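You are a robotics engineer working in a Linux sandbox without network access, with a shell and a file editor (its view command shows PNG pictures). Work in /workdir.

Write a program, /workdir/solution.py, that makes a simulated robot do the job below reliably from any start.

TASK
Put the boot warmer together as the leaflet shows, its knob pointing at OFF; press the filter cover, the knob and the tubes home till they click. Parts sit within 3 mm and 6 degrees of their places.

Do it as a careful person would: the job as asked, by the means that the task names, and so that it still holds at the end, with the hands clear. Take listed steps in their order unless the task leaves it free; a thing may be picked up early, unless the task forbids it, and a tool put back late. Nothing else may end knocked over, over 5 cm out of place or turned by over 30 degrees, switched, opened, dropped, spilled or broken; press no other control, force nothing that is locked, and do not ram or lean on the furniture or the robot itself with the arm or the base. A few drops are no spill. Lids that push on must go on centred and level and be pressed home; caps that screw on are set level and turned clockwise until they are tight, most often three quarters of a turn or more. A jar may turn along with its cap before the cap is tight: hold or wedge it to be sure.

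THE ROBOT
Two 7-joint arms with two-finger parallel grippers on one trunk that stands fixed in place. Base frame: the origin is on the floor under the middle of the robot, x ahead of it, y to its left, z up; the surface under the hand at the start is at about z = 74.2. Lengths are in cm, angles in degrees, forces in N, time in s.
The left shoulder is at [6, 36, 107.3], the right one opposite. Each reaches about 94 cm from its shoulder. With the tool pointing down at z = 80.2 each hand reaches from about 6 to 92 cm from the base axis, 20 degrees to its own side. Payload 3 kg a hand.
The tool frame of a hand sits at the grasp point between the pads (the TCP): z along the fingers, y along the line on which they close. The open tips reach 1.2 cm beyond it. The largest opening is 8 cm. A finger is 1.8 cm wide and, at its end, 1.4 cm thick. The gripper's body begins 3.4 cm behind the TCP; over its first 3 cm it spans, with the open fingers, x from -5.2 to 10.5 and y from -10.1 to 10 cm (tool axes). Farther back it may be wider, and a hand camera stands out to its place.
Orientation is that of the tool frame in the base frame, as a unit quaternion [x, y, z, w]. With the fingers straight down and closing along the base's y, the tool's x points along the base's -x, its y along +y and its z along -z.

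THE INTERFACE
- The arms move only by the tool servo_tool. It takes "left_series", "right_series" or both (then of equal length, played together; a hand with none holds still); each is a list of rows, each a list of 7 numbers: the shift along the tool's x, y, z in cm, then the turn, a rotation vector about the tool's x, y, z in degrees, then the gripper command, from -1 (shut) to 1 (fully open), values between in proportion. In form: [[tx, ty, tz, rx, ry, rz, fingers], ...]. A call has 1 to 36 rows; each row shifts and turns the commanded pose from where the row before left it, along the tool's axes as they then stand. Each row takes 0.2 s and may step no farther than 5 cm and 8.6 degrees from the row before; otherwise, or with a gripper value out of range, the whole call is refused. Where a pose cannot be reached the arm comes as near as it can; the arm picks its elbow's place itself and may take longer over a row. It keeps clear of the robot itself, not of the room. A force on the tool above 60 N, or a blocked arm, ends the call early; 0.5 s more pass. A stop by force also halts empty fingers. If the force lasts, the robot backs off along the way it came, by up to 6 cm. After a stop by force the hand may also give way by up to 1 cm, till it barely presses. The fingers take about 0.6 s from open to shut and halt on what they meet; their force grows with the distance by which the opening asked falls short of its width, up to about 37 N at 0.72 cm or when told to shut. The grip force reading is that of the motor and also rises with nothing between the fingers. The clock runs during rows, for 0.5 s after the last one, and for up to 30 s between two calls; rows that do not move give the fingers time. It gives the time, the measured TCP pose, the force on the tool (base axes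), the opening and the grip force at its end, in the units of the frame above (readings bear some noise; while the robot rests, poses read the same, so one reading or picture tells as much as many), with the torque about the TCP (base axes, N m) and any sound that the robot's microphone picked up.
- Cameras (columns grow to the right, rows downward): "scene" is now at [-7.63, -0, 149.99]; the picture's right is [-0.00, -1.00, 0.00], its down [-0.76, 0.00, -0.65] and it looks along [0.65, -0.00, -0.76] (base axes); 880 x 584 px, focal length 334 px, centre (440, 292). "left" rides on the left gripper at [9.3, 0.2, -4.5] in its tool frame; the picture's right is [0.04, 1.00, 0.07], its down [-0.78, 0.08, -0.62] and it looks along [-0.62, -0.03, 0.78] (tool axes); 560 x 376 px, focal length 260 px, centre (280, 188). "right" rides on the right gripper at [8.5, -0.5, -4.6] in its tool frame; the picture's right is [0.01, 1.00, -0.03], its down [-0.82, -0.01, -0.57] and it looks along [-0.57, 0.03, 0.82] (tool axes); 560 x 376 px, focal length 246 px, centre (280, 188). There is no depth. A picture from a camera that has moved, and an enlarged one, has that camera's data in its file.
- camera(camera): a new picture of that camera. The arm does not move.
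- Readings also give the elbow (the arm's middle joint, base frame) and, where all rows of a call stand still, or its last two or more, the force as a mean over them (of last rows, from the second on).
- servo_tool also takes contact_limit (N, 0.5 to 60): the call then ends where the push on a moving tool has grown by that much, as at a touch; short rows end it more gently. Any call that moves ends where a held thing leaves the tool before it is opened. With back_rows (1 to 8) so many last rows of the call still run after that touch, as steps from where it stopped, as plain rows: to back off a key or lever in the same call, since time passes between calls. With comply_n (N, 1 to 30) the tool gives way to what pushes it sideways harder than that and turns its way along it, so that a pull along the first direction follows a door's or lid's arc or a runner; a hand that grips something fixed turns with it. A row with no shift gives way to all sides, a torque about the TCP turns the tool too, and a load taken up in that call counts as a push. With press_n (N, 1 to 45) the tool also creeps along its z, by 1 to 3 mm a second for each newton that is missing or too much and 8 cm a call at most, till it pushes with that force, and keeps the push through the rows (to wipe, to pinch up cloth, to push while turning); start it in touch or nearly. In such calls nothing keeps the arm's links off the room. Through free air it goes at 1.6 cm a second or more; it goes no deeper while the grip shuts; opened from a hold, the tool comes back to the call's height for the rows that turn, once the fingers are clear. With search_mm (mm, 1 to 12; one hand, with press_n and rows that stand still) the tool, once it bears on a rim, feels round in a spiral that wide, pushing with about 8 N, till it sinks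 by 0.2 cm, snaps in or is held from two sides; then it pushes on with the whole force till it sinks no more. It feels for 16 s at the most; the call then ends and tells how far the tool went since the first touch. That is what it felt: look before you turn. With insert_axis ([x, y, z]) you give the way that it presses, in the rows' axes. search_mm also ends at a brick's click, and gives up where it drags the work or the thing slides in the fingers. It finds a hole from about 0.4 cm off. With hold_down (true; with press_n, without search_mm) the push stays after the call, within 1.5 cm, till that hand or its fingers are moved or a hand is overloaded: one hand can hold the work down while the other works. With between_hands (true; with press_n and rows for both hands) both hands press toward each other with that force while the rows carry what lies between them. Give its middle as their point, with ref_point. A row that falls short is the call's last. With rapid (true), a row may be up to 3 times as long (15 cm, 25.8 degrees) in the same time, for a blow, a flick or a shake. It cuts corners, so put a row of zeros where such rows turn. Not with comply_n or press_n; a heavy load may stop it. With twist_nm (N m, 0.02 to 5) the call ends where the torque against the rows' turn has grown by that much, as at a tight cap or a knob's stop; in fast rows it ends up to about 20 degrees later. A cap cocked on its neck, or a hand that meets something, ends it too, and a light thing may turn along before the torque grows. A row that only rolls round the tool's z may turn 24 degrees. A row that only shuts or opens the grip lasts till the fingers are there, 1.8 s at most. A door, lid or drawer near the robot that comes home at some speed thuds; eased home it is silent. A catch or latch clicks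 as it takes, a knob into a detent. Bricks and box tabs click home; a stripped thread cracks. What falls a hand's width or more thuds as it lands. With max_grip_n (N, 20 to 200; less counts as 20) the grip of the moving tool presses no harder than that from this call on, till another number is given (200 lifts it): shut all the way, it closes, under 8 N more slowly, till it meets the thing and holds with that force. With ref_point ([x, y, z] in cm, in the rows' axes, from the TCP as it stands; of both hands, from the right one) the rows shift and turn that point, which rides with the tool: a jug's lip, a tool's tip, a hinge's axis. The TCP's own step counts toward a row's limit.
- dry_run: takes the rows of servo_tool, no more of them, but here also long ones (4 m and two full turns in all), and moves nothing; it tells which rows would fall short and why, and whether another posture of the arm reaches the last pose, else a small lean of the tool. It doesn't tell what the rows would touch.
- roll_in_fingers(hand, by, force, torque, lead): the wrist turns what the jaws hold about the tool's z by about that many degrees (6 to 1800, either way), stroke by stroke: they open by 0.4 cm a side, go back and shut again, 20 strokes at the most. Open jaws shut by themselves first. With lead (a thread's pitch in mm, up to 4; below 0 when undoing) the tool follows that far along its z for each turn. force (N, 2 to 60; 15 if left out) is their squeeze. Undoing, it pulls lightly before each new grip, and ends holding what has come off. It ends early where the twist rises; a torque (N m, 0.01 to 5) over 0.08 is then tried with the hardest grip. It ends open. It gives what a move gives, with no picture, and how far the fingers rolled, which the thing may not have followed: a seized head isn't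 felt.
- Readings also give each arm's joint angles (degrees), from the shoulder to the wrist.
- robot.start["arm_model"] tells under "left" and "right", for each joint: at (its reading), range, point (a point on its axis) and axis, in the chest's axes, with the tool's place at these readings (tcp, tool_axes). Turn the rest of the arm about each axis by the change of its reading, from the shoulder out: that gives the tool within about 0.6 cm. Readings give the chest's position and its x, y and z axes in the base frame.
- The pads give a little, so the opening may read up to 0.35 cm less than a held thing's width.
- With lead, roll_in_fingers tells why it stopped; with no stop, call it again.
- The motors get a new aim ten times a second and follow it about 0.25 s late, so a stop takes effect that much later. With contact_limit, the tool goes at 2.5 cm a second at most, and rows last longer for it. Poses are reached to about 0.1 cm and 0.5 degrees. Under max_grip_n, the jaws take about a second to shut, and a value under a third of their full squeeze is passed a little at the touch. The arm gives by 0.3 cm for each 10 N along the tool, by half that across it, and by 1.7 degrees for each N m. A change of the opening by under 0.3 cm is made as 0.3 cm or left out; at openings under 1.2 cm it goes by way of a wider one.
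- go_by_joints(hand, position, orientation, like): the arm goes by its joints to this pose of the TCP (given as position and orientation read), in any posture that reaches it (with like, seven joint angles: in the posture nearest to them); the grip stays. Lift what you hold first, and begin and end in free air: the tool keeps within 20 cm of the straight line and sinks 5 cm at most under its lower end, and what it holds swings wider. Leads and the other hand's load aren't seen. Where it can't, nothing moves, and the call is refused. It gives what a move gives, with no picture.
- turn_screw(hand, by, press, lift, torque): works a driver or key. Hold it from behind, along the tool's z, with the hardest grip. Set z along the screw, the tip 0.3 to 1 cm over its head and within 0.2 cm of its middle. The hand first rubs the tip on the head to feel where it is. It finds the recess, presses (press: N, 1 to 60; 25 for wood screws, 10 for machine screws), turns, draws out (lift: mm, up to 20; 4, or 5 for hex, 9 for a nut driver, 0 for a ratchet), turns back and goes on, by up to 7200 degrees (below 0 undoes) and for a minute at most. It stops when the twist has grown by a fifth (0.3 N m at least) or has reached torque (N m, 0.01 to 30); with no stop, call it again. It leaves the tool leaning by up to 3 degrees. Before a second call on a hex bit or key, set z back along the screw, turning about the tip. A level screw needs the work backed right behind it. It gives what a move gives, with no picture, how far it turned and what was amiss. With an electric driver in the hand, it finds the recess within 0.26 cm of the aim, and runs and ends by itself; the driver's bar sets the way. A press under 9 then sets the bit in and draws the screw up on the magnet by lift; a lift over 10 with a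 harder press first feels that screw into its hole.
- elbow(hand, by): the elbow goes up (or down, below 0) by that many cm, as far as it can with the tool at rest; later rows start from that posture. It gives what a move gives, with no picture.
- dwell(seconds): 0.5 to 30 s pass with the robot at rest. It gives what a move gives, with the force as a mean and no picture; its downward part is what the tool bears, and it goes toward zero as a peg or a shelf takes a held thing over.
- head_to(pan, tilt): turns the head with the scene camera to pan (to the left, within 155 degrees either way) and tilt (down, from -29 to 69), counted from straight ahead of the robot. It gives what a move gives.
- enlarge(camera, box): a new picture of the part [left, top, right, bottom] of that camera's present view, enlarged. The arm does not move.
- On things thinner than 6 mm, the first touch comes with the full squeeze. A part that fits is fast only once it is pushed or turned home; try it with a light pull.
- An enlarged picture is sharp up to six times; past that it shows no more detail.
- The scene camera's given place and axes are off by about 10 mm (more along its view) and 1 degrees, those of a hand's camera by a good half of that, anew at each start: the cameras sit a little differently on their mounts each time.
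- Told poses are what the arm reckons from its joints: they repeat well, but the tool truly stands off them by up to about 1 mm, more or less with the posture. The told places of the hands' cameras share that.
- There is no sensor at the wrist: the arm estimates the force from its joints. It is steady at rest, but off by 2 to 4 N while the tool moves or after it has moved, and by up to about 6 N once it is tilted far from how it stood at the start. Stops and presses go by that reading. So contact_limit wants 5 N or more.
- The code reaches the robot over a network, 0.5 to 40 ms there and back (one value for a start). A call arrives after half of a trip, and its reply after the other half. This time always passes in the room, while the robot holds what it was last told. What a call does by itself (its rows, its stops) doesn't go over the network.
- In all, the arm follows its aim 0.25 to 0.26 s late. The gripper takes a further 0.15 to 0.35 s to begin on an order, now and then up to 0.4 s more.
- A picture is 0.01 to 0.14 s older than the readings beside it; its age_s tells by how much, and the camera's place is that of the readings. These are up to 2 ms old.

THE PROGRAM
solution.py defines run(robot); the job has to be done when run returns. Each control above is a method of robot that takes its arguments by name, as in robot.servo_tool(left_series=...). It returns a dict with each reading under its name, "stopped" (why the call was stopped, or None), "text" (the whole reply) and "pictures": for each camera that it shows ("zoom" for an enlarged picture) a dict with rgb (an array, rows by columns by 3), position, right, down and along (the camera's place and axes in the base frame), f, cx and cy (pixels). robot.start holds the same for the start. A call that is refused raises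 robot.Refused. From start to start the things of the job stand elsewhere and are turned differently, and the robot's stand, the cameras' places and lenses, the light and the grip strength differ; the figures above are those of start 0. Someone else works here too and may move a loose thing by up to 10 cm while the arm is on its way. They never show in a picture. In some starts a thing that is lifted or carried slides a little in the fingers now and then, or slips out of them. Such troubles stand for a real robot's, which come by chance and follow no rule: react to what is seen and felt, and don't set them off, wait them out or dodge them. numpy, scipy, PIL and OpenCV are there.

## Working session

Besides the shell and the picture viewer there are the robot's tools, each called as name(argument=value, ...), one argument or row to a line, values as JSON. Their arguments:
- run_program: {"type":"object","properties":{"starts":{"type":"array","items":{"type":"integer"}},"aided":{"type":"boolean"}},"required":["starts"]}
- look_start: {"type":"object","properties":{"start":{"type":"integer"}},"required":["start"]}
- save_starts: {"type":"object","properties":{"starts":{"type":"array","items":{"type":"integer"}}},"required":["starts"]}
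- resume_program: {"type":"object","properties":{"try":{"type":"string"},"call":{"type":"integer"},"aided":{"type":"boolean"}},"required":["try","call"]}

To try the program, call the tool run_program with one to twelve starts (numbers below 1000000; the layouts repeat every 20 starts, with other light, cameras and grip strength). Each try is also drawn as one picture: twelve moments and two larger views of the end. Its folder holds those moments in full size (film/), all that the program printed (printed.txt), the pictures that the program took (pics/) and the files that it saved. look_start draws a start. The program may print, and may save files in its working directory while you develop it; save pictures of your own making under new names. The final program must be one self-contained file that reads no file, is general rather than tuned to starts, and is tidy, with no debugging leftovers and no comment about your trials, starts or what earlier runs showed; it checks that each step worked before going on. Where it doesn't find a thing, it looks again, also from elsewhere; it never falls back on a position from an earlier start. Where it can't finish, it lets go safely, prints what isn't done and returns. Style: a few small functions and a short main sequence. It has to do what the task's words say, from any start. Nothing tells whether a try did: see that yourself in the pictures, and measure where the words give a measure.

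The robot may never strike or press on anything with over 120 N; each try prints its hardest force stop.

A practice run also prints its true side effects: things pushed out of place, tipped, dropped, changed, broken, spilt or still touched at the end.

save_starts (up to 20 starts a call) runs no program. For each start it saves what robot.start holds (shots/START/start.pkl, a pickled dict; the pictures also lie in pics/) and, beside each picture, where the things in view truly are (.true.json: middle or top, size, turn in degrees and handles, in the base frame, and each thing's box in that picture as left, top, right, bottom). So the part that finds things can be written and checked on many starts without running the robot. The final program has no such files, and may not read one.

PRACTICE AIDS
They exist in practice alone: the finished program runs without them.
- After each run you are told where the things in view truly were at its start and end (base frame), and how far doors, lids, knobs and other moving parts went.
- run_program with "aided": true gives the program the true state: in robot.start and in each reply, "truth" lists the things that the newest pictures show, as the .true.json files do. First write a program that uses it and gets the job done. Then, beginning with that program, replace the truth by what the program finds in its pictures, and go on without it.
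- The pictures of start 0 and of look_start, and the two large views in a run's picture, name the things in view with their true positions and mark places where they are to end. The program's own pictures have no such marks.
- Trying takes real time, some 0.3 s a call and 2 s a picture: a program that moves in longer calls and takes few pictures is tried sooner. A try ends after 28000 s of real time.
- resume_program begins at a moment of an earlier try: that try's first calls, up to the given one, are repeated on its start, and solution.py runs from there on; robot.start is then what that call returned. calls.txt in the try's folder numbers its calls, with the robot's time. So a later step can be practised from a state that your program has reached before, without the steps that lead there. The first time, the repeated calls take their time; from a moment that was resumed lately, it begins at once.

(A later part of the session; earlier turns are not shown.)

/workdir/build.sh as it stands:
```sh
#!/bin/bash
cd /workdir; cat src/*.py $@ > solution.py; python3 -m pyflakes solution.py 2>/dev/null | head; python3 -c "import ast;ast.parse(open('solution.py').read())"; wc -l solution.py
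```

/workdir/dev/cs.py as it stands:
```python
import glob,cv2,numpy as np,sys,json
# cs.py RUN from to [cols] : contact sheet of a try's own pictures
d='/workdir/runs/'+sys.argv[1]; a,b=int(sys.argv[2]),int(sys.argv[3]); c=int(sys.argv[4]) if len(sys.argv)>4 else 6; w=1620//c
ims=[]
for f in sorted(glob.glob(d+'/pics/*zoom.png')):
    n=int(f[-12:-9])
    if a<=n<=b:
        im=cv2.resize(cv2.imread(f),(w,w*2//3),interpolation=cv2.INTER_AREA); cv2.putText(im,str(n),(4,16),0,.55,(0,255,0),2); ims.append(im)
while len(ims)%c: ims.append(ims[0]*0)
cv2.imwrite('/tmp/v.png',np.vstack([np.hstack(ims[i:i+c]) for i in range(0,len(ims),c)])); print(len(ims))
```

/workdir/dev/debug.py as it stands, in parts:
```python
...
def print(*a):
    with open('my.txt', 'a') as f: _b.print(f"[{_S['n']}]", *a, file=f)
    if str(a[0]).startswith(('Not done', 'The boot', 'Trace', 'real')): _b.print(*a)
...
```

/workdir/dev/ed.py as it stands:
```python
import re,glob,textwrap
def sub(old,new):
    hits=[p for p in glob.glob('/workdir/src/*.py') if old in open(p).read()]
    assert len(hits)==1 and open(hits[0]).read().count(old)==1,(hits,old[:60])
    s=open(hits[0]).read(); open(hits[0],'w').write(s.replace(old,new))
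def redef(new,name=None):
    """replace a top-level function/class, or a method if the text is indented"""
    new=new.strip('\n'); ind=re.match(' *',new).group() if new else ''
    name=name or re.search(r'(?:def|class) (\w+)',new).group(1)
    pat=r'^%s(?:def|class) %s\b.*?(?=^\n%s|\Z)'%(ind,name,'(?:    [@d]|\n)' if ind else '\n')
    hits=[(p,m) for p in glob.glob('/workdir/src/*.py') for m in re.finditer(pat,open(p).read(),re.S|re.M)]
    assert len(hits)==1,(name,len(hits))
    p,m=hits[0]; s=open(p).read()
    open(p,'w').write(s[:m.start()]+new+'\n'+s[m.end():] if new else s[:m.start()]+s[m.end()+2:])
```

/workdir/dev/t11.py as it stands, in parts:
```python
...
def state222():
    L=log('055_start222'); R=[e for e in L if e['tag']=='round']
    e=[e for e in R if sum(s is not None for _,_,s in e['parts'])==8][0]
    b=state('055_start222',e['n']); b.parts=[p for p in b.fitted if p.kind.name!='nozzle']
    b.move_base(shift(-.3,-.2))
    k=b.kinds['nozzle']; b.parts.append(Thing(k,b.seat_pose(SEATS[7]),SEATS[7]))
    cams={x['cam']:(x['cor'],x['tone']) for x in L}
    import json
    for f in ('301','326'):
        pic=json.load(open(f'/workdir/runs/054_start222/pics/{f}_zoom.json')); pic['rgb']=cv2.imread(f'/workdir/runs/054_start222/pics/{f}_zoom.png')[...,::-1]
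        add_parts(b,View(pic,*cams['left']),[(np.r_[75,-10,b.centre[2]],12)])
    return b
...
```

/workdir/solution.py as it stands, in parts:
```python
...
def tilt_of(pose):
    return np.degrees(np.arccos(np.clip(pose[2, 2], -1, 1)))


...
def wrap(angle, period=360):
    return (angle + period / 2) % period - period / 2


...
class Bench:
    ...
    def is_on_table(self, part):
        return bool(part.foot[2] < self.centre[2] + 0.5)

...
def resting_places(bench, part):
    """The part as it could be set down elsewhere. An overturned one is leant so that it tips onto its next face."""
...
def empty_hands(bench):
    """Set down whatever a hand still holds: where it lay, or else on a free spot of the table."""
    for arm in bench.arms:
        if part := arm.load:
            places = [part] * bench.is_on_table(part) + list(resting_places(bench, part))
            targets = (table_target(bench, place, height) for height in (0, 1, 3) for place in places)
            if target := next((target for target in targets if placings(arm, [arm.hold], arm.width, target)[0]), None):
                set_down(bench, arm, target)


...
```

```bash
cd /workdir; grep -v "above\|sighted" runs/062_start225/my.txt | cut -c1-190 | head -50
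```

```text
[4]  track [0.83] err [ 0.   -0.06  0.08] tilt 0.0/0 yaw 0.3
[8] look_round missing ['tube'] bad [] clutter 7
[20] Setback: no tube is to be seen.
[22]  track [0.83] err [ 0.   -0.06  0.08] tilt 0.0/0 yaw 0.3
[26] PICK tube right cost 10.8 lean 22 [59.02 10.98 81.56] to seat
[29]  close s0.54 moved [-0.08 -0.04  0.  ] err [-0.06 -0.05  0.06] tilt 34.1/145
[35]  hold s0.83 w 3.32 slid [0.07 0.06 0.12] [0.  0.2 0. ] err [-0.   -0.18  0.1 ] tilt 0.3/179
[35]  seat s0.78 (array([-0.07,  0.08,  0.01]), array([ 0.02, -0.  , -0.  ]))
[38] ! servo_tool r {'press_n': 10, 'search_mm': 4}  [] pos [52.11, 5.59, 94.16] F [1.3, 1.0, 5.3] w 3.28
[38]  lowered [ 0.38 -0.26  1.95]
[38] Setback: the tube does not go in.
[40] Setback: the tube has to be taken anew.
[42] ! servo_tool r {'contact_limit': 6} stopped in row 12 (right hand): the held thing left the tool [] pos [59.76, 8.48, 88.36] F [2.5, 0.6, -1.0] w 0.0
[43] Setback: the tube slipped.
[46]  track [0.83] err [ 0.   -0.06  0.08] tilt 0.0/0 yaw 0.3
[50] PUSH base [2.97 0.43 0.  ]
[58]  track [0.8  0.72] err [ 0.01 -0.05  0.08] tilt 0.0/0 yaw 0.5
[62] look_round missing ['tube'] bad [] clutter 7
[75] Setback: no tube is to be seen.
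[77]  track [0.82] err [ 0.01 -0.05  0.08] tilt 0.0/0 yaw 0.5
[81] PICK tube right cost 17.7 lean 21 [60.24 13.51 79.72] to seat
[85]  close s0.39 moved [0. 0. 0.] err [-0.16  0.31 -0.18] tilt 67.0/123
[85] Setback: the tube does not lie as it was seen.
[88]  track [0.82] err [ 0.01 -0.05  0.08] tilt 0.0/0 yaw 0.5
[92] look_round missing ['tube'] bad [] clutter 7
[96] PICK tube right cost 17.2 lean 27 [60.4  13.12 79.8 ] to seat
[101]  close s0.73 moved [-0.05  0.11  0.  ] err [-0.05  0.03 -0.1 ] tilt 57.3/123
[107]  hold s0.66 w 3.34 slid [-0.08 -0.04  0.02] [ 0.01 -0.    0.18] err [-0.01 -0.09 -0.23] tilt 0.5/179
[107]  seat s0.00 False
[108]  seat s0.00 False
[109]  inplace True s0.00
[112]  lowered [ 0.03  0.03 -0.19]
[119] ! go_by_joints r {}  [] pos [36.01, -52.0, 114.24] F [0.0, 0.1, -0.8] w 4.02
[120]  track [0.9] err [ 0.01 -0.05  0.08] tilt 0.0/0 yaw 0.5
[125] ! servo_tool r {'press_n': 30}  ['heard: snap'] pos [53.96, 5.83, 95.19] F [-2.4, -2.9, 31.0] w 2.06
[127]  pressed True
[127]  inspect False
[129]  track [0.89] err [ 0.01 -0.05  0.08] tilt 0.0/0 yaw 0.5
[130]  inspect True
[130] PICK cup right cost 1.7 lean 0 [ 66.52 -15.17  75.56] to seat
[132]  close s0.87 moved [-0.13  0.06  0.  ] err [-0.01 -0.01  0.06] tilt 0.0/0
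[138]  hold s0.74 w 5.32 slid [-0.1   0.05  0.03] [-0.01 -0.03 -0.  ] err [0.02 0.01 0.08] tilt 0.2/0
[138]  seat s0.00 (array([-0.02,  0.04, -0.01]), array([ 0. , -0. , -0.1]))
[140]  lowered [ 0.01  0.06 -0.03]
[144]  track [0.93] err [ 0.01 -0.05  0.08] tilt 0.0/0 yaw 0.5
[145]  inspect True
[145] PICK cup right cost 1.8 lean 0 [ 71.57 -28.59  75.56] to seat
[147]  close s0.87 moved [-0.19  0.09  0.  ] err [-0.01 -0.1   0.06] tilt 0.0/0
[153]  hold s0.70 w 5.5 slid [-0.13  0.05  0.02] [-0.01 -0.04  0.  ] err [0.03 0.07 0.11] tilt 0.2/0
[153]  seat s0.00 (array([ 0.01,  0.06, -0.01]), array([-0.  , -0.02, -0.32]))
```

```bash
cd /workdir; W=420 dev/rng.sh 062_start225 34 40 mycalls.txt; grep -h "search_mm" runs/05[5-9]*/mycalls.txt runs/06*/mycalls.txt | cut -c1-330 | head -12; grep -c "does not go in" runs/0[45]*/printed.txt runs/0[45]*/my.txt 2>/dev/null | grep -v ":0"; sed -n 20,92p src/a_geom.py | grep -A3 "def wrap\|def tilt_of"
```

```text
[34] t=694.2 servo_tool r {}  [] pos [51.85, 5.73, 98.83] F [1.8, 1.3, 0.2] w 3.32
[35] t=None enlarge right
[36] t=695.6 servo_tool r {}  [] pos [51.78, 5.83, 95.66] F [0.7, 3.1, -0.5] w 3.32
[37] t=697.9 servo_tool r {'contact_limit': 6} hand): the force on the tool changed by as much as was asked [] pos [51.73, 5.89, 94.27] F [1.5, 3.1, 0.2] w 3.32
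[38] t=715.0 servo_tool r {'press_n': 10, 'search_mm': 4}  [] pos [52.11, 5.59, 94.16] F [1.3, 1.0, 5.3] w 3.28the right tool went since the first touch: [0.37, -0.31, -0.13]
[39] t=716.3 servo_tool r {}  [] pos [51.71, 5.77, 98.5] F [1.2, 2.5, -2.7] w 3.28
[40] t=717.0 servo_tool r {}  [] pos [51.68, 5.94, 98.79] F [1.8, 2.2, -2.3] w 3.28
[102] t=287.1 servo_tool r {'press_n': 10, 'search_mm': 4} ht hand): it sank and bears again, or is held from two sides ['heard: snap'] pos [56.67, -22.16, 81.25] F [-1.1, 0.2, 0.5] w 2.72the right tool went since the first touch: [-0.09, 0.07, -0.81]
[205] t=577.5 servo_tool r {'press_n': 10, 'search_mm': 4} ht hand): it sank and bears again, or is held from two sides [] pos [70.21, 7.83, 93.0] F [0.5, 1.1, 0.3] w 3.28the right tool went since the first touch: [0.34, -0.62, -1.17]
[78] t=240.6 servo_tool l {'press_n': 10, 'search_mm': 4} ft hand): it sank and bears again, or is held from two sides [] pos [67.73, 6.39, 80.86] F [2.2, -0.6, 2.9] w 6.72the left tool went since the first touch: [-0.25, 0.06, -0.62]
[108] t=314.9 servo_tool r {'press_n': 10, 'search_mm': 4} ht hand): it sank and bears again, or is held from two sides [] pos [61.58, -0.19, 80.91] F [0.6, 1.4, -0.2] w 2.69the right tool went since the first touch: [-0.15, -0.02, -0.73]
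[80] t=235.9 servo_tool l {'press_n': 10, 'search_mm': 4} ft hand): it sank and bears again, or is held from two sides [] pos [69.84, 9.37, 81.41] F [-3.8, 1.8, 0.5] w 6.51the left tool went since the first touch: [-0.29, 0.09, -0.47]
[101] t=280.9 servo_tool r {'press_n': 10, 'search_mm': 4} ht hand): it sank and bears again, or is held from two sides [] pos [61.01, 7.37, 81.22] F [-2.3, -2.3, 1.4] w 2.6the right tool went since the first touch: [-0.03, -0.03, -0.62]
[129] t=361.9 servo_tool r {'press_n': 10, 'search_mm': 4} ht hand): it sank and bears again, or is held from two sides ['heard: snap'] pos [61.79, 0.01, 91.31] F [-2.8, -0.9, 0.7] w 3.35the right tool went since the first touch: [-0.1, 0.29, -2.05]
[151] t=406.4 servo_tool l {'press_n': 10, 'search_mm': 4} ft hand): it sank and bears again, or is held from two sides [] pos [73.07, 3.25, 86.8] F [-1.0, 0.6, 1.9] w 3.29the left tool went since the first touch: [-0.04, -0.02, -1.68]
[238] t=619.5 servo_tool r {'press_n': 10, 'search_mm': 4} ht hand): it sank and bears again, or is held from two sides [] pos [73.39, 2.55, 96.52] F [1.2, 1.2, -0.9] w 3.88the right tool went since the first touch: [0.3, -0.61, 0.05]
[90] t=267.2 servo_tool r {'press_n': 10, 'search_mm': 4} ht hand): it sank and bears again, or is held from two sides ['heard: snap'] pos [62.19, 19.53, 80.59] F [0.4, -0.4, -1.0] w 6.59the right tool went since the first touch: [-0.05, -0.05, -0.11]
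[110] t=313.8 servo_tool l {'press_n': 10, 'search_mm': 4} ft hand): it sank and bears again, or is held from two sides ['heard: snap'] pos [61.29, 10.61, 80.53] F [-0.8, -0.2, 0.0] w 2.54the left tool went since the first touch: [-0.08, 0.06, -0.78]
[128] t=371.0 servo_tool r {'press_n': 10, 'search_mm': 4} ht hand): it sank and bears again, or is held from two sides ['heard: snap'] pos [68.11, 8.11, 90.87] F [-0.8, -1.3, 0.4] w 3.2the right tool went since the first touch: [-0.05, 0.34, -2.06]
runs/041_start87/my.txt:1
runs/048_start183/my.txt:1
runs/051_start166/my.txt:1
runs/058_start235/my.txt:1
def tilt_of(pose):
    return np.degrees(np.arccos(np.clip(pose[2, 2], -1, 1)))


--
def wrap(angle, period=360):
    return (angle + period / 2) % period - period / 2
```

```bash
cd /workdir/dev; python3 - <<'EOF'
from ed import *
sub('''    """Set down whatever a hand still holds: where it lay, or else on a free spot of the table."""''',
    '''    """Set down whatever a hand still holds: where it lay, if it lay squarely, or else on a free spot."""''')
sub('''            places = [part] * bench.is_on_table(part) + list(resting_places(bench, part))
''','''            lay_squarely = bench.is_on_table(part) and abs(wrap(tilt_of(part.pose), 90)) < 12
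            places = [part] * bool(lay_squarely) + list(resting_places(bench, part))
''')
EOF
cat > tidy.py <<'EOF'
import ast,re,builtins,collections
src=open('/workdir/solution.py').read(); tree=ast.parse(src)
loads=collections.Counter(n.id for n in ast.walk(tree) if isinstance(n,ast.Name) and isinstance(n.ctx,ast.Load))
attrs=collections.Counter(n.attr for n in ast.walk(tree) if isinstance(n,ast.Attribute) and isinstance(n.ctx,ast.Load))
stores={n.id for n in ast.walk(tree) if isinstance(n,ast.Name) and isinstance(n.ctx,ast.Store)}
defs={n.name for n in ast.walk(tree) if isinstance(n,(ast.FunctionDef,ast.ClassDef))}
args={n.arg for n in ast.walk(tree) if isinstance(n,ast.arg)}
imps={(a.asname or a.name) for n in ast.walk(tree) if isinstance(n,(ast.Import,ast.ImportFrom)) for a in n.names}
exc={n.name for n in ast.walk(tree) if isinstance(n,ast.ExceptHandler)}
print('unused',[n for n in defs|stores|imps if not loads[n] and not attrs[n] and not n.startswith('_')])
print('undefined',[n for n in loads if n not in defs|stores|args|imps|exc and not hasattr(builtins,n)])
for f in ast.walk(tree):
    if isinstance(f,ast.FunctionDef):
        l={n.id for n in ast.walk(f) if isinstance(n,ast.Name) and isinstance(n.ctx,ast.Load)}
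        s={n.id for n in ast.walk(f) if isinstance(n,ast.Name) and isinstance(n.ctx,ast.Store)}|{a.arg for a in f.args.args}
        if u:=[n for n in s-l if n not in('_','self')]: print('local unused',f.name,u)
print('long',[i+1 for i,l in enumerate(src.split('\n')) if len(l)>120])
print('prints',re.findall(r'print\(.*',src)); print('files',re.findall(r'\bopen\(|pickle|truth|imwrite|\.save',src))
print('longest',sorted(((f.end_lineno-f.lineno+1,f.name) for f in ast.walk(tree) if isinstance(f,ast.FunctionDef)),reverse=True)[:6])
EOF
cd ..; ./build.sh; python3 dev/tidy.py; rm -rf /tmp/src_063; cp -r src /tmp/src_063; df -h /workdir | tail -1
```

```text
2115 solution.py
unused ['run']
undefined []
long []
prints ['print(f"Setback: {trouble}.")', 'print("Not done: the base could not be located, so nothing was fitted.")', 'print(f"Not done: {\'; \'.join(faults)}." if faults else "The boot warmer is put together.")']
files []
longest [(25, 'get_bearings'), (24, 'solve'), (24, 'grasps'), (22, 'match_edges'), (22, 'look_closely'), (22, 'aim')]
/dev/vda        252G   15G   67G  18% /
```

run_program(
  starts=[240,241,242,243,244,245,246,247,248,249,250,251],
)

```text
start 240: the program ran to its end; ended at 841 s after 304 calls; force stops 0; side effects: none; picture: runs/063_start240/film.png
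truly, at the start (base frame, cm): boot warmer base middle [64.1, 10.3, 77.6], turned 4.0 degrees; felt filter middle [54.7, 22.7, 75.0], turned 134.0 degrees; drip cup middle [67.7, -8.0, 75.0], turned 165.0 degrees; nozzle middle [58.5, 32.0, 77.5], turned 91.0 degrees; drip cup middle [69.8, -17.0, 75.0], turned 147.0 degrees; nozzle middle [48.4, 5.9, 77.5], turned -45.0 degrees; filter cover middle [56.8, -4.7, 75.3], turned 80.0 degrees; timer knob middle [75.7, 34.0, 75.0], turned -122.0 degrees; air tube middle [62.6, 39.2, 75.9], turned 100.0 degrees; air tube middle [57.6, -16.7, 75.9], turned -51.0 degrees; worn sole brush middle [60.2, 46.4, 76.3], turned -80.0 degrees; leaflet middle [94.3, 6.8, 87.0], turned -85.0 degrees
truly, at the end (base frame, cm): boot warmer base middle [72.7, 8.7, 77.6], turned 1.0 degrees; felt filter middle [68.6, 5.1, 79.8], turned -179.0 degrees; drip cup middle [78.4, 12.2, 81.8], turned 168.0 degrees; nozzle middle [78.4, 12.2, 94.8], turned 75.0 degrees; drip cup middle [66.9, 11.9, 81.8], turned 169.0 degrees; nozzle middle [67.0, 11.9, 94.8], turned -11.0 degrees; filter cover middle [68.6, 5.1, 80.1], turned -179.0 degrees; timer knob middle [77.4, 5.1, 79.9], turned 2.0 degrees; air tube middle [78.4, 12.1, 86.0], turned 106.0 degrees; air tube middle [66.9, 11.9, 86.0], turned -90.0 degrees; thumb nut middle [52.3, 66.8, 77.6], turned -89.0 degrees
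The boot warmer is put together.

start 241: the program ran to its end; ended at 591 s after 220 calls; force stops 0; side effects: none; picture: runs/063_start241/film.png
truly, at the start (base frame, cm): boot warmer base middle [56.8, -14.4, 77.2], turned -7.0 degrees; felt filter middle [46.9, -28.8, 74.5], turned 38.0 degrees; drip cup middle [38.2, -9.3, 74.4], turned 163.0 degrees; nozzle middle [67.1, 4.5, 77.1], turned 177.0 degrees; drip cup middle [51.5, 18.0, 74.4], turned -166.0 degrees; nozzle middle [30.8, -32.6, 77.1], turned -36.0 degrees; filter cover middle [57.9, -28.3, 74.7], turned -148.0 degrees; timer knob middle [32.1, -11.8, 74.5], turned 118.0 degrees; air tube middle [47.5, 6.4, 75.4], turned -24.0 degrees; air tube middle [39.8, -38.0, 75.4], turned 82.0 degrees; worn sole brush middle [54.7, 27.4, 75.7], turned -106.0 degrees; boot scraper middle [54.6, 44.7, 78.3], turned -112.0 degrees; thumb nut middle [63.4, 41.2, 77.0], turned -112.0 degrees; new sole brush middle [54.6, 44.7, 76.4], turned -112.0 degrees; thumb nut middle [45.7, 48.2, 77.0], turned -112.0 degrees; leaflet middle [80.9, -16.2, 87.6], turned -94.0 degrees
truly, at the end (base frame, cm): boot warmer base middle [56.8, -14.4, 77.2], turned -7.0 degrees; felt filter middle [52.0, -17.6, 79.5], turned 173.0 degrees; drip cup middle [51.2, -10.2, 81.6], turned 142.0 degrees; nozzle middle [51.2, -10.2, 95.2], turned 117.0 degrees; drip cup middle [63.1, -11.8, 81.6], turned -140.0 degrees; nozzle middle [63.2, -11.6, 95.2], turned 10.0 degrees; filter cover middle [52.0, -17.6, 79.8], turned -7.0 degrees; timer knob middle [61.1, -18.9, 79.5], turned -7.0 degrees; air tube middle [51.2, -10.3, 86.0], turned 84.0 degrees; air tube middle [63.2, -11.7, 86.0], turned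 -82.0 degrees; thumb nut middle [45.7, 48.2, 77.0], turned -112.0 degrees; boot scraper middle [54.6, 44.7, 78.3], turned -112.0 degrees; new sole brush middle [54.6, 44.7, 76.4], turned -112.0 degrees
truly, parts that move: light switch rocker turns from -7 (shut) to 7 (open) degrees: 7 at the start, 7 to 7 on the way, 7 at the end
The boot warmer is put together.

start 242: the program ran to its end; ended at 720 s after 265 calls; force stops 0; side effects: none; picture: runs/063_start242/film.png
truly, at the start (base frame, cm): boot warmer base middle [62.0, -18.8, 78.1], turned -109.0 degrees; felt filter middle [54.0, 6.2, 75.3], turned -147.0 degrees; drip cup middle [56.2, -41.7, 75.3], turned 75.0 degrees; nozzle middle [65.3, 10.6, 78.0], turned -53.0 degrees; drip cup middle [74.6, -24.0, 75.3], turned -8.0 degrees; nozzle middle [45.4, -9.4, 78.0], turned 17.0 degrees; filter cover middle [43.3, -18.0, 75.6], turned -92.0 degrees; timer knob middle [73.0, -36.9, 75.3], turned 93.0 degrees; air tube middle [76.5, 3.6, 76.2], turned -8.0 degrees; air tube middle [45.5, -39.5, 76.2], turned 124.0 degrees; worn sole brush middle [63.7, 23.3, 76.6], turned -93.0 degrees
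truly, at the end (base frame, cm): boot warmer base middle [62.3, -19.5, 78.1], turned -112.0 degrees; felt filter middle [60.6, -14.0, 80.4], turned -112.0 degrees; drip cup middle [63.3, -26.6, 82.6], turned 84.0 degrees; nozzle middle [67.9, -15.2, 96.3], turned -55.0 degrees; drip cup middle [67.9, -15.3, 82.6], turned 74.0 degrees; nozzle middle [63.2, -26.5, 96.3], turned -25.0 degrees; filter cover middle [60.5, -14.0, 80.7], turned -112.0 degrees; timer knob middle [56.8, -22.6, 80.5], turned -111.0 degrees; air tube middle [63.3, -26.5, 87.0], turned 173.0 degrees; air tube middle [67.9, -15.2, 87.0], turned -82.0 degrees; thumb nut middle [50.2, 44.4, 78.0], turned -95.0 degrees; boot scraper middle [60.3, 43.4, 79.4], turned -95.0 degrees
truly, parts that move: light switch rocker turns from -7 (shut) to 7 (open) degrees: 7 at the start, 7 to 7 on the way, 7 at the end
Setback: the knob does not lie as it was seen.
The boot warmer is put together.

start 243: the program ran to its end; ended at 701 s after 246 calls; force stops 0; side effects: none; picture: runs/063_start243/film.png
truly, at the start (base frame, cm): boot warmer base middle [66.4, -16.6, 77.0], turned -93.0 degrees; felt filter middle [63.1, 7.5, 74.2], turned -130.0 degrees; drip cup middle [48.5, -38.6, 74.1], turned 119.0 degrees; nozzle middle [57.3, 16.5, 76.9], turned -128.0 degrees; drip cup middle [80.8, -25.5, 74.1], turned 111.0 degrees; nozzle middle [81.0, -12.5, 76.9], turned 53.0 degrees; filter cover middle [50.1, -16.1, 74.4], turned -161.0 degrees; timer knob middle [51.8, -5.9, 74.2], turned 132.0 degrees; air tube middle [77.1, 11.0, 75.1], turned 54.0 degrees; air tube middle [70.3, -38.9, 75.1], turned 21.0 degrees; worn sole brush middle [67.5, 23.9, 75.4], turned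 -96.0 degrees
truly, at the end (base frame, cm): boot warmer base middle [66.1, -16.9, 77.0], turned -94.0 degrees; felt filter middle [62.7, -12.2, 79.4], turned -94.0 degrees; drip cup middle [70.2, -11.0, 81.5], turned 113.0 degrees; nozzle middle [70.1, -11.0, 95.5], turned -164.0 degrees; drip cup middle [69.3, -23.4, 81.5], turned 30.0 degrees; nozzle middle [69.3, -23.3, 95.5], turned 93.0 degrees; filter cover middle [62.7, -12.2, 79.6], turned -93.0 degrees; timer knob middle [61.8, -21.6, 79.4], turned -94.0 degrees; air tube middle [69.3, -23.3, 86.0], turned 176.0 degrees; air tube middle [70.1, -11.0, 86.0], turned -94.0 degrees; thumb nut middle [55.8, 44.6, 76.7], turned -99.0 degrees
truly, parts that move: light switch rocker turns from -7 (shut) to 7 (open) degrees: 7 at the start, 7 to 7 on the way, 7 at the end
The boot warmer is put together.

start 244: the program ran to its end; ended at 699 s after 249 calls; force stops 0; side effects: none; picture: runs/063_start244/film.png
truly, at the start (base frame, cm): boot warmer base middle [66.6, -18.6, 77.5], turned 163.0 degrees; felt filter middle [79.0, 10.9, 74.6], turned 114.0 degrees; drip cup middle [50.0, 15.3, 74.6], turned 49.0 degrees; nozzle middle [67.2, -0.3, 77.4], turned -116.0 degrees; drip cup middle [45.4, -8.4, 74.6], turned -103.0 degrees; nozzle middle [44.1, -25.4, 77.4], turned -170.0 degrees; filter cover middle [56.1, 1.1, 74.9], turned 127.0 degrees; timer knob middle [56.3, -27.2, 74.6], turned -19.0 degrees; air tube middle [61.5, 21.9, 75.6], turned -178.0 degrees; air tube middle [69.5, 10.6, 81.4], turned -86.0 degrees; worn sole brush middle [63.5, 35.4, 75.9], turned -89.0 degrees; thumb nut middle [54.4, 53.6, 77.2], turned -90.0 degrees; boot scraper middle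 [64.3, 53.7, 78.6], turned -90.0 degrees; new sole brush middle [64.3, 53.7, 76.6], turned -90.0 degrees
truly, at the end (base frame, cm): boot warmer base middle [66.6, -18.6, 77.5], turned 163.0 degrees; felt filter middle [72.1, -16.1, 80.0], turned 164.0 degrees; drip cup middle [71.7, -23.9, 82.2], turned -16.0 degrees; nozzle middle [71.6, -23.9, 96.5], turned -131.0 degrees; drip cup middle [59.5, -20.4, 82.2], turned -162.0 degrees; nozzle middle [59.4, -20.3, 96.5], turned -129.0 degrees; filter cover middle [72.1, -16.2, 80.2], turned -16.0 degrees; timer knob middle [62.9, -13.2, 80.0], turned 163.0 degrees; air tube middle [71.6, -24.0, 86.8], turned 134.0 degrees; air tube middle [59.4, -20.3, 86.8], turned -71.0 degrees; thumb nut middle [54.4, 53.6, 77.2], turned -90.0 degrees
truly, parts that move: light switch rocker turns from -7 (shut) to 7 (open) degrees: 7 at the start, 7 to 7 on the way, 7 at the end
The boot warmer is put together.

start 245: the program ran to its end; ended at 621 s after 234 calls; force stops 0; side effects: none; picture: runs/063_start245/film.png
truly, at the start (base frame, cm): boot warmer base middle [58.4, 2.9, 78.2], turned 8.0 degrees; felt filter middle [45.7, 21.9, 75.5], turned 98.0 degrees; drip cup middle [66.2, -12.5, 75.5], turned -156.0 degrees; nozzle middle [69.0, 26.0, 78.1], turned 9.0 degrees; drip cup middle [71.4, -28.4, 75.5], turned 76.0 degrees; nozzle middle [42.6, -13.3, 78.1], turned 85.0 degrees; filter cover middle [56.6, -14.7, 75.7], turned -2.0 degrees; timer knob middle [54.2, 22.2, 75.5], turned -58.0 degrees; air tube middle [72.8, -11.8, 76.4], turned -73.0 degrees; air tube middle [56.7, -27.4, 76.4], turned -30.0 degrees; worn sole brush middle [55.3, 34.7, 76.8], turned -94.0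 degrees; leaflet middle [91.9, -0.4, 89.0], turned -91.0 degrees
truly, at the end (base frame, cm): boot warmer base middle [58.4, 2.9, 78.2], turned 8.0 degrees; felt filter middle [54.7, -1.3, 80.5], turned 8.0 degrees; drip cup middle [52.0, 5.5, 82.5], turned -150.0 degrees; nozzle middle [63.8, 7.2, 95.9], turned -27.0 degrees; drip cup middle [63.8, 7.1, 82.5], turned 83.0 degrees; nozzle middle [52.1, 5.5, 95.9], turned 154.0 degrees; filter cover middle [54.7, -1.3, 80.7], turned 8.0 degrees; timer knob middle [63.7, -0.2, 80.5], turned 9.0 degrees; air tube middle [52.0, 5.5, 86.8], turned -97.0 degrees; air tube middle [63.8, 7.2, 86.8], turned -82.0 degrees; thumb nut middle [44.8, 54.7, 78.2], turned -88.0 degrees; boot scraper middle [54.9, 55.0, 79.6], turned -88.0 degrees; new sole brush middle [54.9, 55.0, 77.6], turned -88.0 degrees
Setback: the tube does not lie as it was seen.
The boot warmer is put together.

start 246: the program ran to its end; ended at 2965 s after 568 calls; force stops 0; side effects: warmer nozzle on the floor; picture: runs/063_start246/film.png
truly, at the start (base frame, cm): boot warmer base middle [65.6, -13.8, 76.7], turned -79.0 degrees; felt filter middle [52.4, 1.4, 74.0], turned -59.0 degrees; drip cup middle [82.3, 11.1, 74.0], turned -63.0 degrees; nozzle middle [64.2, 2.9, 76.7], turned -158.0 degrees; drip cup middle [72.1, -44.9, 74.0], turned -111.0 degrees; nozzle middle [48.1, -30.5, 76.7], turned -119.0 degrees; filter cover middle [63.1, -42.2, 74.3], turned 111.0 degrees; timer knob middle [82.8, -25.9, 74.0], turned 25.0 degrees; air tube middle [81.6, -8.5, 74.9], turned -17.0 degrees; air tube middle [66.4, -31.3, 74.9], turned -104.0 degrees; worn sole brush middle [70.9, 22.1, 75.2], turned -70.0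 degrees; thumb nut middle [55.6, 34.5, 76.5], turned -68.0 degrees; boot scraper middle [64.5, 38.0, 77.8], turned -68.0 degrees
truly, at the end (base frame, cm): boot warmer base middle [65.6, -13.9, 76.7], turned -79.0 degrees; felt filter middle [61.1, -10.2, 79.1], turned -79.0 degrees; drip cup middle [67.9, -7.2, 81.2], turned -109.0 degrees; nozzle middle [70.2, -19.1, 94.9], turned -159.0 degrees; drip cup middle [70.2, -19.1, 81.2], turned -64.0 degrees; nozzle middle [-0.3, -39.7, 1.2], turned 122.0 degrees; filter cover middle [61.1, -10.3, 79.4], turned 101.0 degrees; timer knob middle [62.6, -19.4, 79.1], turned -79.0 degrees; air tube middle [70.2, -19.2, 85.6], turned 101.0 degrees; air tube middle [67.9, -7.3, 85.6], turned 111.0 degrees
truly, parts that move: light switch rocker turns from -7 (shut) to 7 (open) degrees: 7 at the start, 7 to 7 on the way, 7 at the end
Setback: the nozzle slipped.
Setback: no nozzle is to be seen.
Setback: no nozzle is to be seen.
Setback: no nozzle is to be seen.
Setback: no nozzle is to be seen.
Setback: no nozzle is to be seen.
Setback: no nozzle is to be seen.
Setback: no nozzle is to be seen.
Setback: no nozzle is to be seen.
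Setback: no nozzle is to be seen.
Setback: no nozzle is to be seen.
Setback: no nozzle is to be seen.
Setback: no nozzle is to be seen.
Setback: no nozzle is to be seen.
Setback: no nozzle is to be seen.
Setback: no nozzle is to be seen.
Setback: no nozzle is to be seen.
Setback: no nozzle is to be seen.
Setback: no nozzle is to be seen.
Setback: no nozzle is to be seen.
Not done: a nozzle is not fitted.

start 247: the program ran to its end; ended at 694 s after 262 calls; force stops 0; side effects: none; picture: runs/063_start247/film.png
truly, at the start (base frame, cm): boot warmer base middle [67.6, 0.8, 77.8], turned -132.0 degrees; felt filter middle [46.0, 10.5, 75.1], turned 57.0 degrees; drip cup middle [48.0, -6.4, 75.0], turned 148.0 degrees; nozzle middle [54.3, 7.9, 77.7], turned -36.0 degrees; drip cup middle [67.1, -21.5, 75.0], turned -24.0 degrees; nozzle middle [60.7, -23.2, 77.7], turned 7.0 degrees; filter cover middle [65.6, 28.8, 75.3], turned 140.0 degrees; timer knob middle [76.2, -18.6, 75.1], turned -98.0 degrees; air tube middle [53.4, 28.3, 75.9], turned -92.0 degrees; air tube middle [49.7, -20.9, 75.9], turned 142.0 degrees; worn sole brush middle [66.0, 40.8, 76.3], turned -107.0 degrees
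truly, at the end (base frame, cm): boot warmer base middle [67.6, 0.8, 77.8], turned -131.0 degrees; felt filter middle [67.7, 6.4, 80.1], turned 49.0 degrees; drip cup middle [66.2, -6.0, 82.1], turned -177.0 degrees; nozzle middle [66.3, -5.9, 95.6], turned -79.0 degrees; drip cup middle [74.0, 3.0, 82.1], turned -37.0 degrees; nozzle middle [74.1, 3.0, 95.6], turned 41.0 degrees; filter cover middle [67.7, 6.5, 80.3], turned 49.0 degrees; timer knob middle [61.5, -0.2, 80.1], turned -132.0 degrees; air tube middle [66.2, -5.9, 86.4], turned 94.0 degrees; air tube middle [74.1, 3.0, 86.4], turned -101.0 degrees; thumb nut middle [52.4, 62.8, 77.7], turned -102.0 degrees; boot scraper middle [61.9, 60.7, 79.0], turned -102.0 degrees
truly, parts that move: light switch rocker turns from -7 (shut) to 7 (open) degrees: 7 at the start, 7 to 7 on the way, 7 at the end
Setback: the felt does not sit well in the fingers.
The boot warmer is put together.

start 248: the program ran to its end; ended at 843 s after 296 calls; force stops 0; side effects: none; picture: runs/063_start248/film.png
truly, at the start (base frame, cm): boot warmer base middle [66.8, 10.8, 77.3], turned -88.0 degrees; felt filter middle [51.6, 25.7, 74.5], turned -101.0 degrees; drip cup middle [78.2, 27.7, 74.4], turned 38.0 degrees; nozzle middle [53.4, 16.5, 77.2], turned 136.0 degrees; drip cup middle [51.2, -18.1, 74.4], turned 115.0 degrees; nozzle middle [76.4, -18.6, 77.2], turned -161.0 degrees; filter cover middle [49.0, -4.4, 74.7], turned 0.0 degrees; timer knob middle [67.5, -11.0, 74.5], turned 110.0 degrees; air tube middle [73.8, 37.6, 75.4], turned 75.0 degrees; air tube middle [81.4, 8.2, 75.4], turned -178.0 degrees; worn sole brush middle [57.2, 46.8, 75.6], turned -86.0 degrees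; thumb nut middle [56.3, 67.2, 77.0], turned -97.0 degrees; boot scraper middle [65.9, 66.1, 78.3], turned -97.0 degrees
truly, at the end (base frame, cm): boot warmer base middle [66.8, 10.8, 77.3], turned -88.0 degrees; felt filter middle [62.8, 15.2, 79.7], turned -87.0 degrees; drip cup middle [70.6, 4.7, 81.8], turned 70.0 degrees; nozzle middle [70.1, 17.1, 95.8], turned 105.0 degrees; drip cup middle [70.1, 17.2, 81.8], turned 137.0 degrees; nozzle middle [70.7, 4.8, 95.8], turned 171.0 degrees; filter cover middle [62.8, 15.1, 79.9], turned 92.0 degrees; timer knob middle [63.0, 5.6, 79.7], turned -87.0 degrees; air tube middle [70.2, 17.1, 86.3], turned -18.0 degrees; air tube middle [70.6, 4.7, 86.3], turned -13.0 degrees; worn sole brush middle [57.2, 46.8, 75.6], turned -86.0 degrees
truly, parts that move: light switch rocker turns from -7 (shut) to 7 (open) degrees: 7 at the start, 7 to 7 on the way, 7 at the end
Setback: the tube slipped.
The boot warmer is put together.

start 249: the program ran to its end; ended at 632 s after 232 calls; force stops 0; side effects: none; picture: runs/063_start249/film.png
truly, at the start (base frame, cm): boot warmer base middle [57.1, -9.2, 77.5], turned 6.0 degrees; felt filter middle [48.0, 14.3, 74.8], turned 111.0 degrees; drip cup middle [59.9, 5.6, 74.7], turned 51.0 degrees; nozzle middle [70.5, 18.5, 77.4], turned -91.0 degrees; drip cup middle [38.1, -10.5, 74.7], turned -94.0 degrees; nozzle middle [38.0, -19.8, 77.4], turned 52.0 degrees; filter cover middle [46.1, 3.0, 75.0], turned 43.0 degrees; timer knob middle [60.6, -34.0, 74.8], turned -140.0 degrees; air tube middle [49.5, 22.7, 75.6], turned 177.0 degrees; air tube middle [44.7, -27.9, 75.6], turned 0.0 degrees; worn sole brush middle [59.0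, 31.3, 76.0], turned -92.0 degrees; boot scraper middle [51.9, 50.4, 78.7], turned -105.0 degrees; thumb nut middle [61.4, 47.8, 77.4], turned -105.0 degrees; new sole brush middle [51.9, 50.4, 76.8], turned -105.0 degrees; thumb nut middle [42.3, 52.9, 77.4], turned -105.0 degrees; leaflet middle [87.9, -1.6, 88.1], turned -95.0 degrees
truly, at the end (base frame, cm): boot warmer base middle [57.1, -7.8, 77.5], turned 14.0 degrees; felt filter middle [53.7, -12.5, 79.9], turned 13.0 degrees; drip cup middle [50.3, -5.7, 82.0], turned 15.0 degrees; nozzle middle [62.2, -2.8, 95.8], turned -124.0 degrees; drip cup middle [62.1, -2.8, 82.0], turned -60.0 degrees; nozzle middle [50.3, -5.8, 95.8], turned 73.0 degrees; filter cover middle [53.7, -12.5, 80.2], turned 14.0 degrees; timer knob middle [62.8, -10.4, 79.9], turned 13.0 degrees; air tube middle [62.1, -2.8, 86.4], turned -76.0 degrees; air tube middle [50.3, -5.8, 86.4], turned -77.0 degrees; thumb nut middle [42.3, 52.9, 77.4], turned -105.0 degrees; boot scraper middle [51.9, 50.4, 78.7], turned -105.0 degrees; new sole brush middle [51.9, 50.4, 76.8], turned -105.0 degrees; thumb nut middle [61.4, 47.8, 77.4], turned -105.0 degrees
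The boot warmer is put together.

start 250: the program ran to its end; ended at 671 s after 250 calls; force stops 0; side effects: none; picture: runs/063_start250/film.png
truly, at the start (base frame, cm): boot warmer base middle [58.7, 2.0, 78.9], turned -81.0 degrees; felt filter middle [43.7, 14.3, 75.9], turned -158.0 degrees; drip cup middle [62.9, -24.3, 75.8], turned -117.0 degrees; nozzle middle [65.1, 21.7, 78.8], turned 94.0 degrees; drip cup middle [38.1, -23.0, 75.8], turned 81.0 degrees; nozzle middle [41.9, 4.7, 78.8], turned 89.0 degrees; filter cover middle [53.7, 20.5, 76.2], turned -73.0 degrees; timer knob middle [49.2, -18.0, 75.9], turned -71.0 degrees; air tube middle [48.8, 31.5, 76.9], turned -83.0 degrees; air tube middle [62.5, -17.0, 82.9], turned 38.0 degrees; worn sole brush middle [60.0, 41.3, 77.0], turned -102.0 degrees; boot scraper middle [63.1, 58.3, 79.7], turned -93.0 degrees; thumb nut middle [53.5, 58.9, 78.3], turned -93.0 degrees
truly, at the end (base frame, cm): boot warmer base middle [58.7, 2.0, 78.9], turned -81.0 degrees; felt filter middle [54.0, 6.1, 81.4], turned -81.0 degrees; drip cup middle [63.4, -3.8, 83.7], turned -94.0 degrees; nozzle middle [61.4, 9.0, 98.5], turned 94.0 degrees; drip cup middle [61.3, 9.1, 83.7], turned 133.0 degrees; nozzle middle [63.5, -3.8, 98.5], turned 122.0 degrees; filter cover middle [53.9, 6.0, 81.7], turned 99.0 degrees; timer knob middle [55.4, -3.9, 81.4], turned -81.0 degrees; air tube middle [61.4, 9.1, 88.4], turned -50.0 degrees; air tube middle [63.5, -3.9, 88.4], turned 69.0 degrees; thumb nut middle [53.5, 58.9, 78.3], turned -93.0 degrees; boot scraper middle [63.1, 58.3, 79.7], turned -93.0 degrees
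The boot warmer is put together.

start 251: the program ran to its end; ended at 1536 s after 407 calls; force stops 0; side effects: none; picture: runs/063_start251/film.png
truly, at the start (base frame, cm): boot warmer base middle [66.8, 5.0, 77.9], turned -165.0 degrees; felt filter middle [59.4, -25.4, 75.3], turned -159.0 degrees; drip cup middle [55.4, 18.6, 75.2], turned -115.0 degrees; nozzle middle [46.9, 13.9, 77.8], turned 34.0 degrees; drip cup middle [75.8, -11.0, 75.2], turned 9.0 degrees; nozzle middle [67.9, -29.9, 77.8], turned -135.0 degrees; filter cover middle [58.8, -8.7, 75.5], turned -9.0 degrees; timer knob middle [58.0, -33.4, 75.3], turned -2.0 degrees; air tube middle [72.8, 21.2, 76.1], turned 61.0 degrees; air tube middle [79.1, -26.4, 76.1], turned -174.0 degrees; worn sole brush middle [56.2, 30.1, 76.5], turned -76.0 degrees; boot scraper middle [52.6, 50.1, 79.1], turned -87.0 degrees; thumb nut middle [43.1, 49.5, 77.8], turned -87.0 degrees; new sole brush middle [52.6, 50.1, 77.2], turned -87.0 degrees; thumb nut middle [62.0, 50.6, 77.8], turned -87.0 degrees
truly, at the end (base frame, cm): boot warmer base middle [66.8, 4.9, 77.9], turned -165.0 degrees; felt filter middle [70.0, 9.5, 80.2], turned -165.0 degrees; drip cup middle [62.0, 0.1, 82.2], turned -123.0 degrees; nozzle middle [46.9, 13.9, 77.8], turned 34.0 degrees; drip cup middle [73.2, 3.1, 82.2], turned -32.0 degrees; nozzle middle [67.9, -29.9, 77.8], turned -135.0 degrees; filter cover middle [70.0, 9.5, 80.4], turned 15.0 degrees; timer knob middle [61.3, 7.3, 80.2], turned -165.0 degrees; air tube middle [73.3, 3.1, 86.4], turned 89.0 degrees; air tube middle [62.0, 0.1, 86.4], turned -76.0 degrees; thumb nut middle [43.1, 49.5, 77.8], turned -87.0 degrees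; boot scraper middle [52.6, 50.1, 79.1], turned -87.0 degrees; new sole brush middle [52.6, 50.1, 77.2], turned -87.0 degrees; thumb nut middle [62.0, 50.6, 77.8], turned -87.0 degrees
truly, parts that move: light switch rocker turns from -7 (shut) to 7 (open) degrees: 7 at the start, 7 to 7 on the way, 7 at the end
Setback: the cup does not sit right.
Setback: no way was found to take the cup.
Setback: the cup does not lie as it was seen.
Setback: the cup does not sit right.
Setback: no way was found to take the cup.
Setback: the cup does not lie as it was seen.
Setback: the cup does not sit right.
Setback: no way was found to take the cup.
Setback: the cup does not sit right.
Setback: no way was found to take the cup.
Setback: the cup does not sit right.
Setback: no way was found to take the cup.
Setback: the cup does not sit right.
Setback: no way was found to take the cup.
Setback: the cup does not sit right.
Setback: no way was found to take the cup.
Setback: no way was found to take the cup.
Setback: the cup does not sit right.
Setback: no way was found to take the cup.
Not done: a cup is not fitted; a nozzle is not fitted; a nozzle is not fitted.
```

```bash
cd /workdir/dev; ls ../runs/063_start251/pics | grep png | sed 's/_zoom.png//' | tr '\n' ' '; python3 cs.py 063_start251 215 300 7
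```

```text
000_left.png 000_right.png 000_scene.png 001_left.png 002_right.png 003_scene.png 007 011 014 016 019 023 034 037 039 042 045 050 051 053 064 065 067 068 072 078 082 091 092 096 103 114 115 118 127 136 137 148 149 153 160 171 172 173 181 182 185 191 192 193 205 206 207 218 219 223 229 236 237 238 241 247 255 256 257 259 261 262 267 271 272 277 281 282 283 285 287 290 292 293 296 300 301 305 308 309 310 312 315 317 319 320 324 329 330 331 333 335 337 339 340 345 351 356 360 364 367 369 370 371 373 376 378 380 381 385 389 390 391 393 395 397 399 400 403 407 408 409 411 413 415 417 418 421 427 429 430 433 437 438 439 442 444 446 448 449 452 456 457 458 460 35
```

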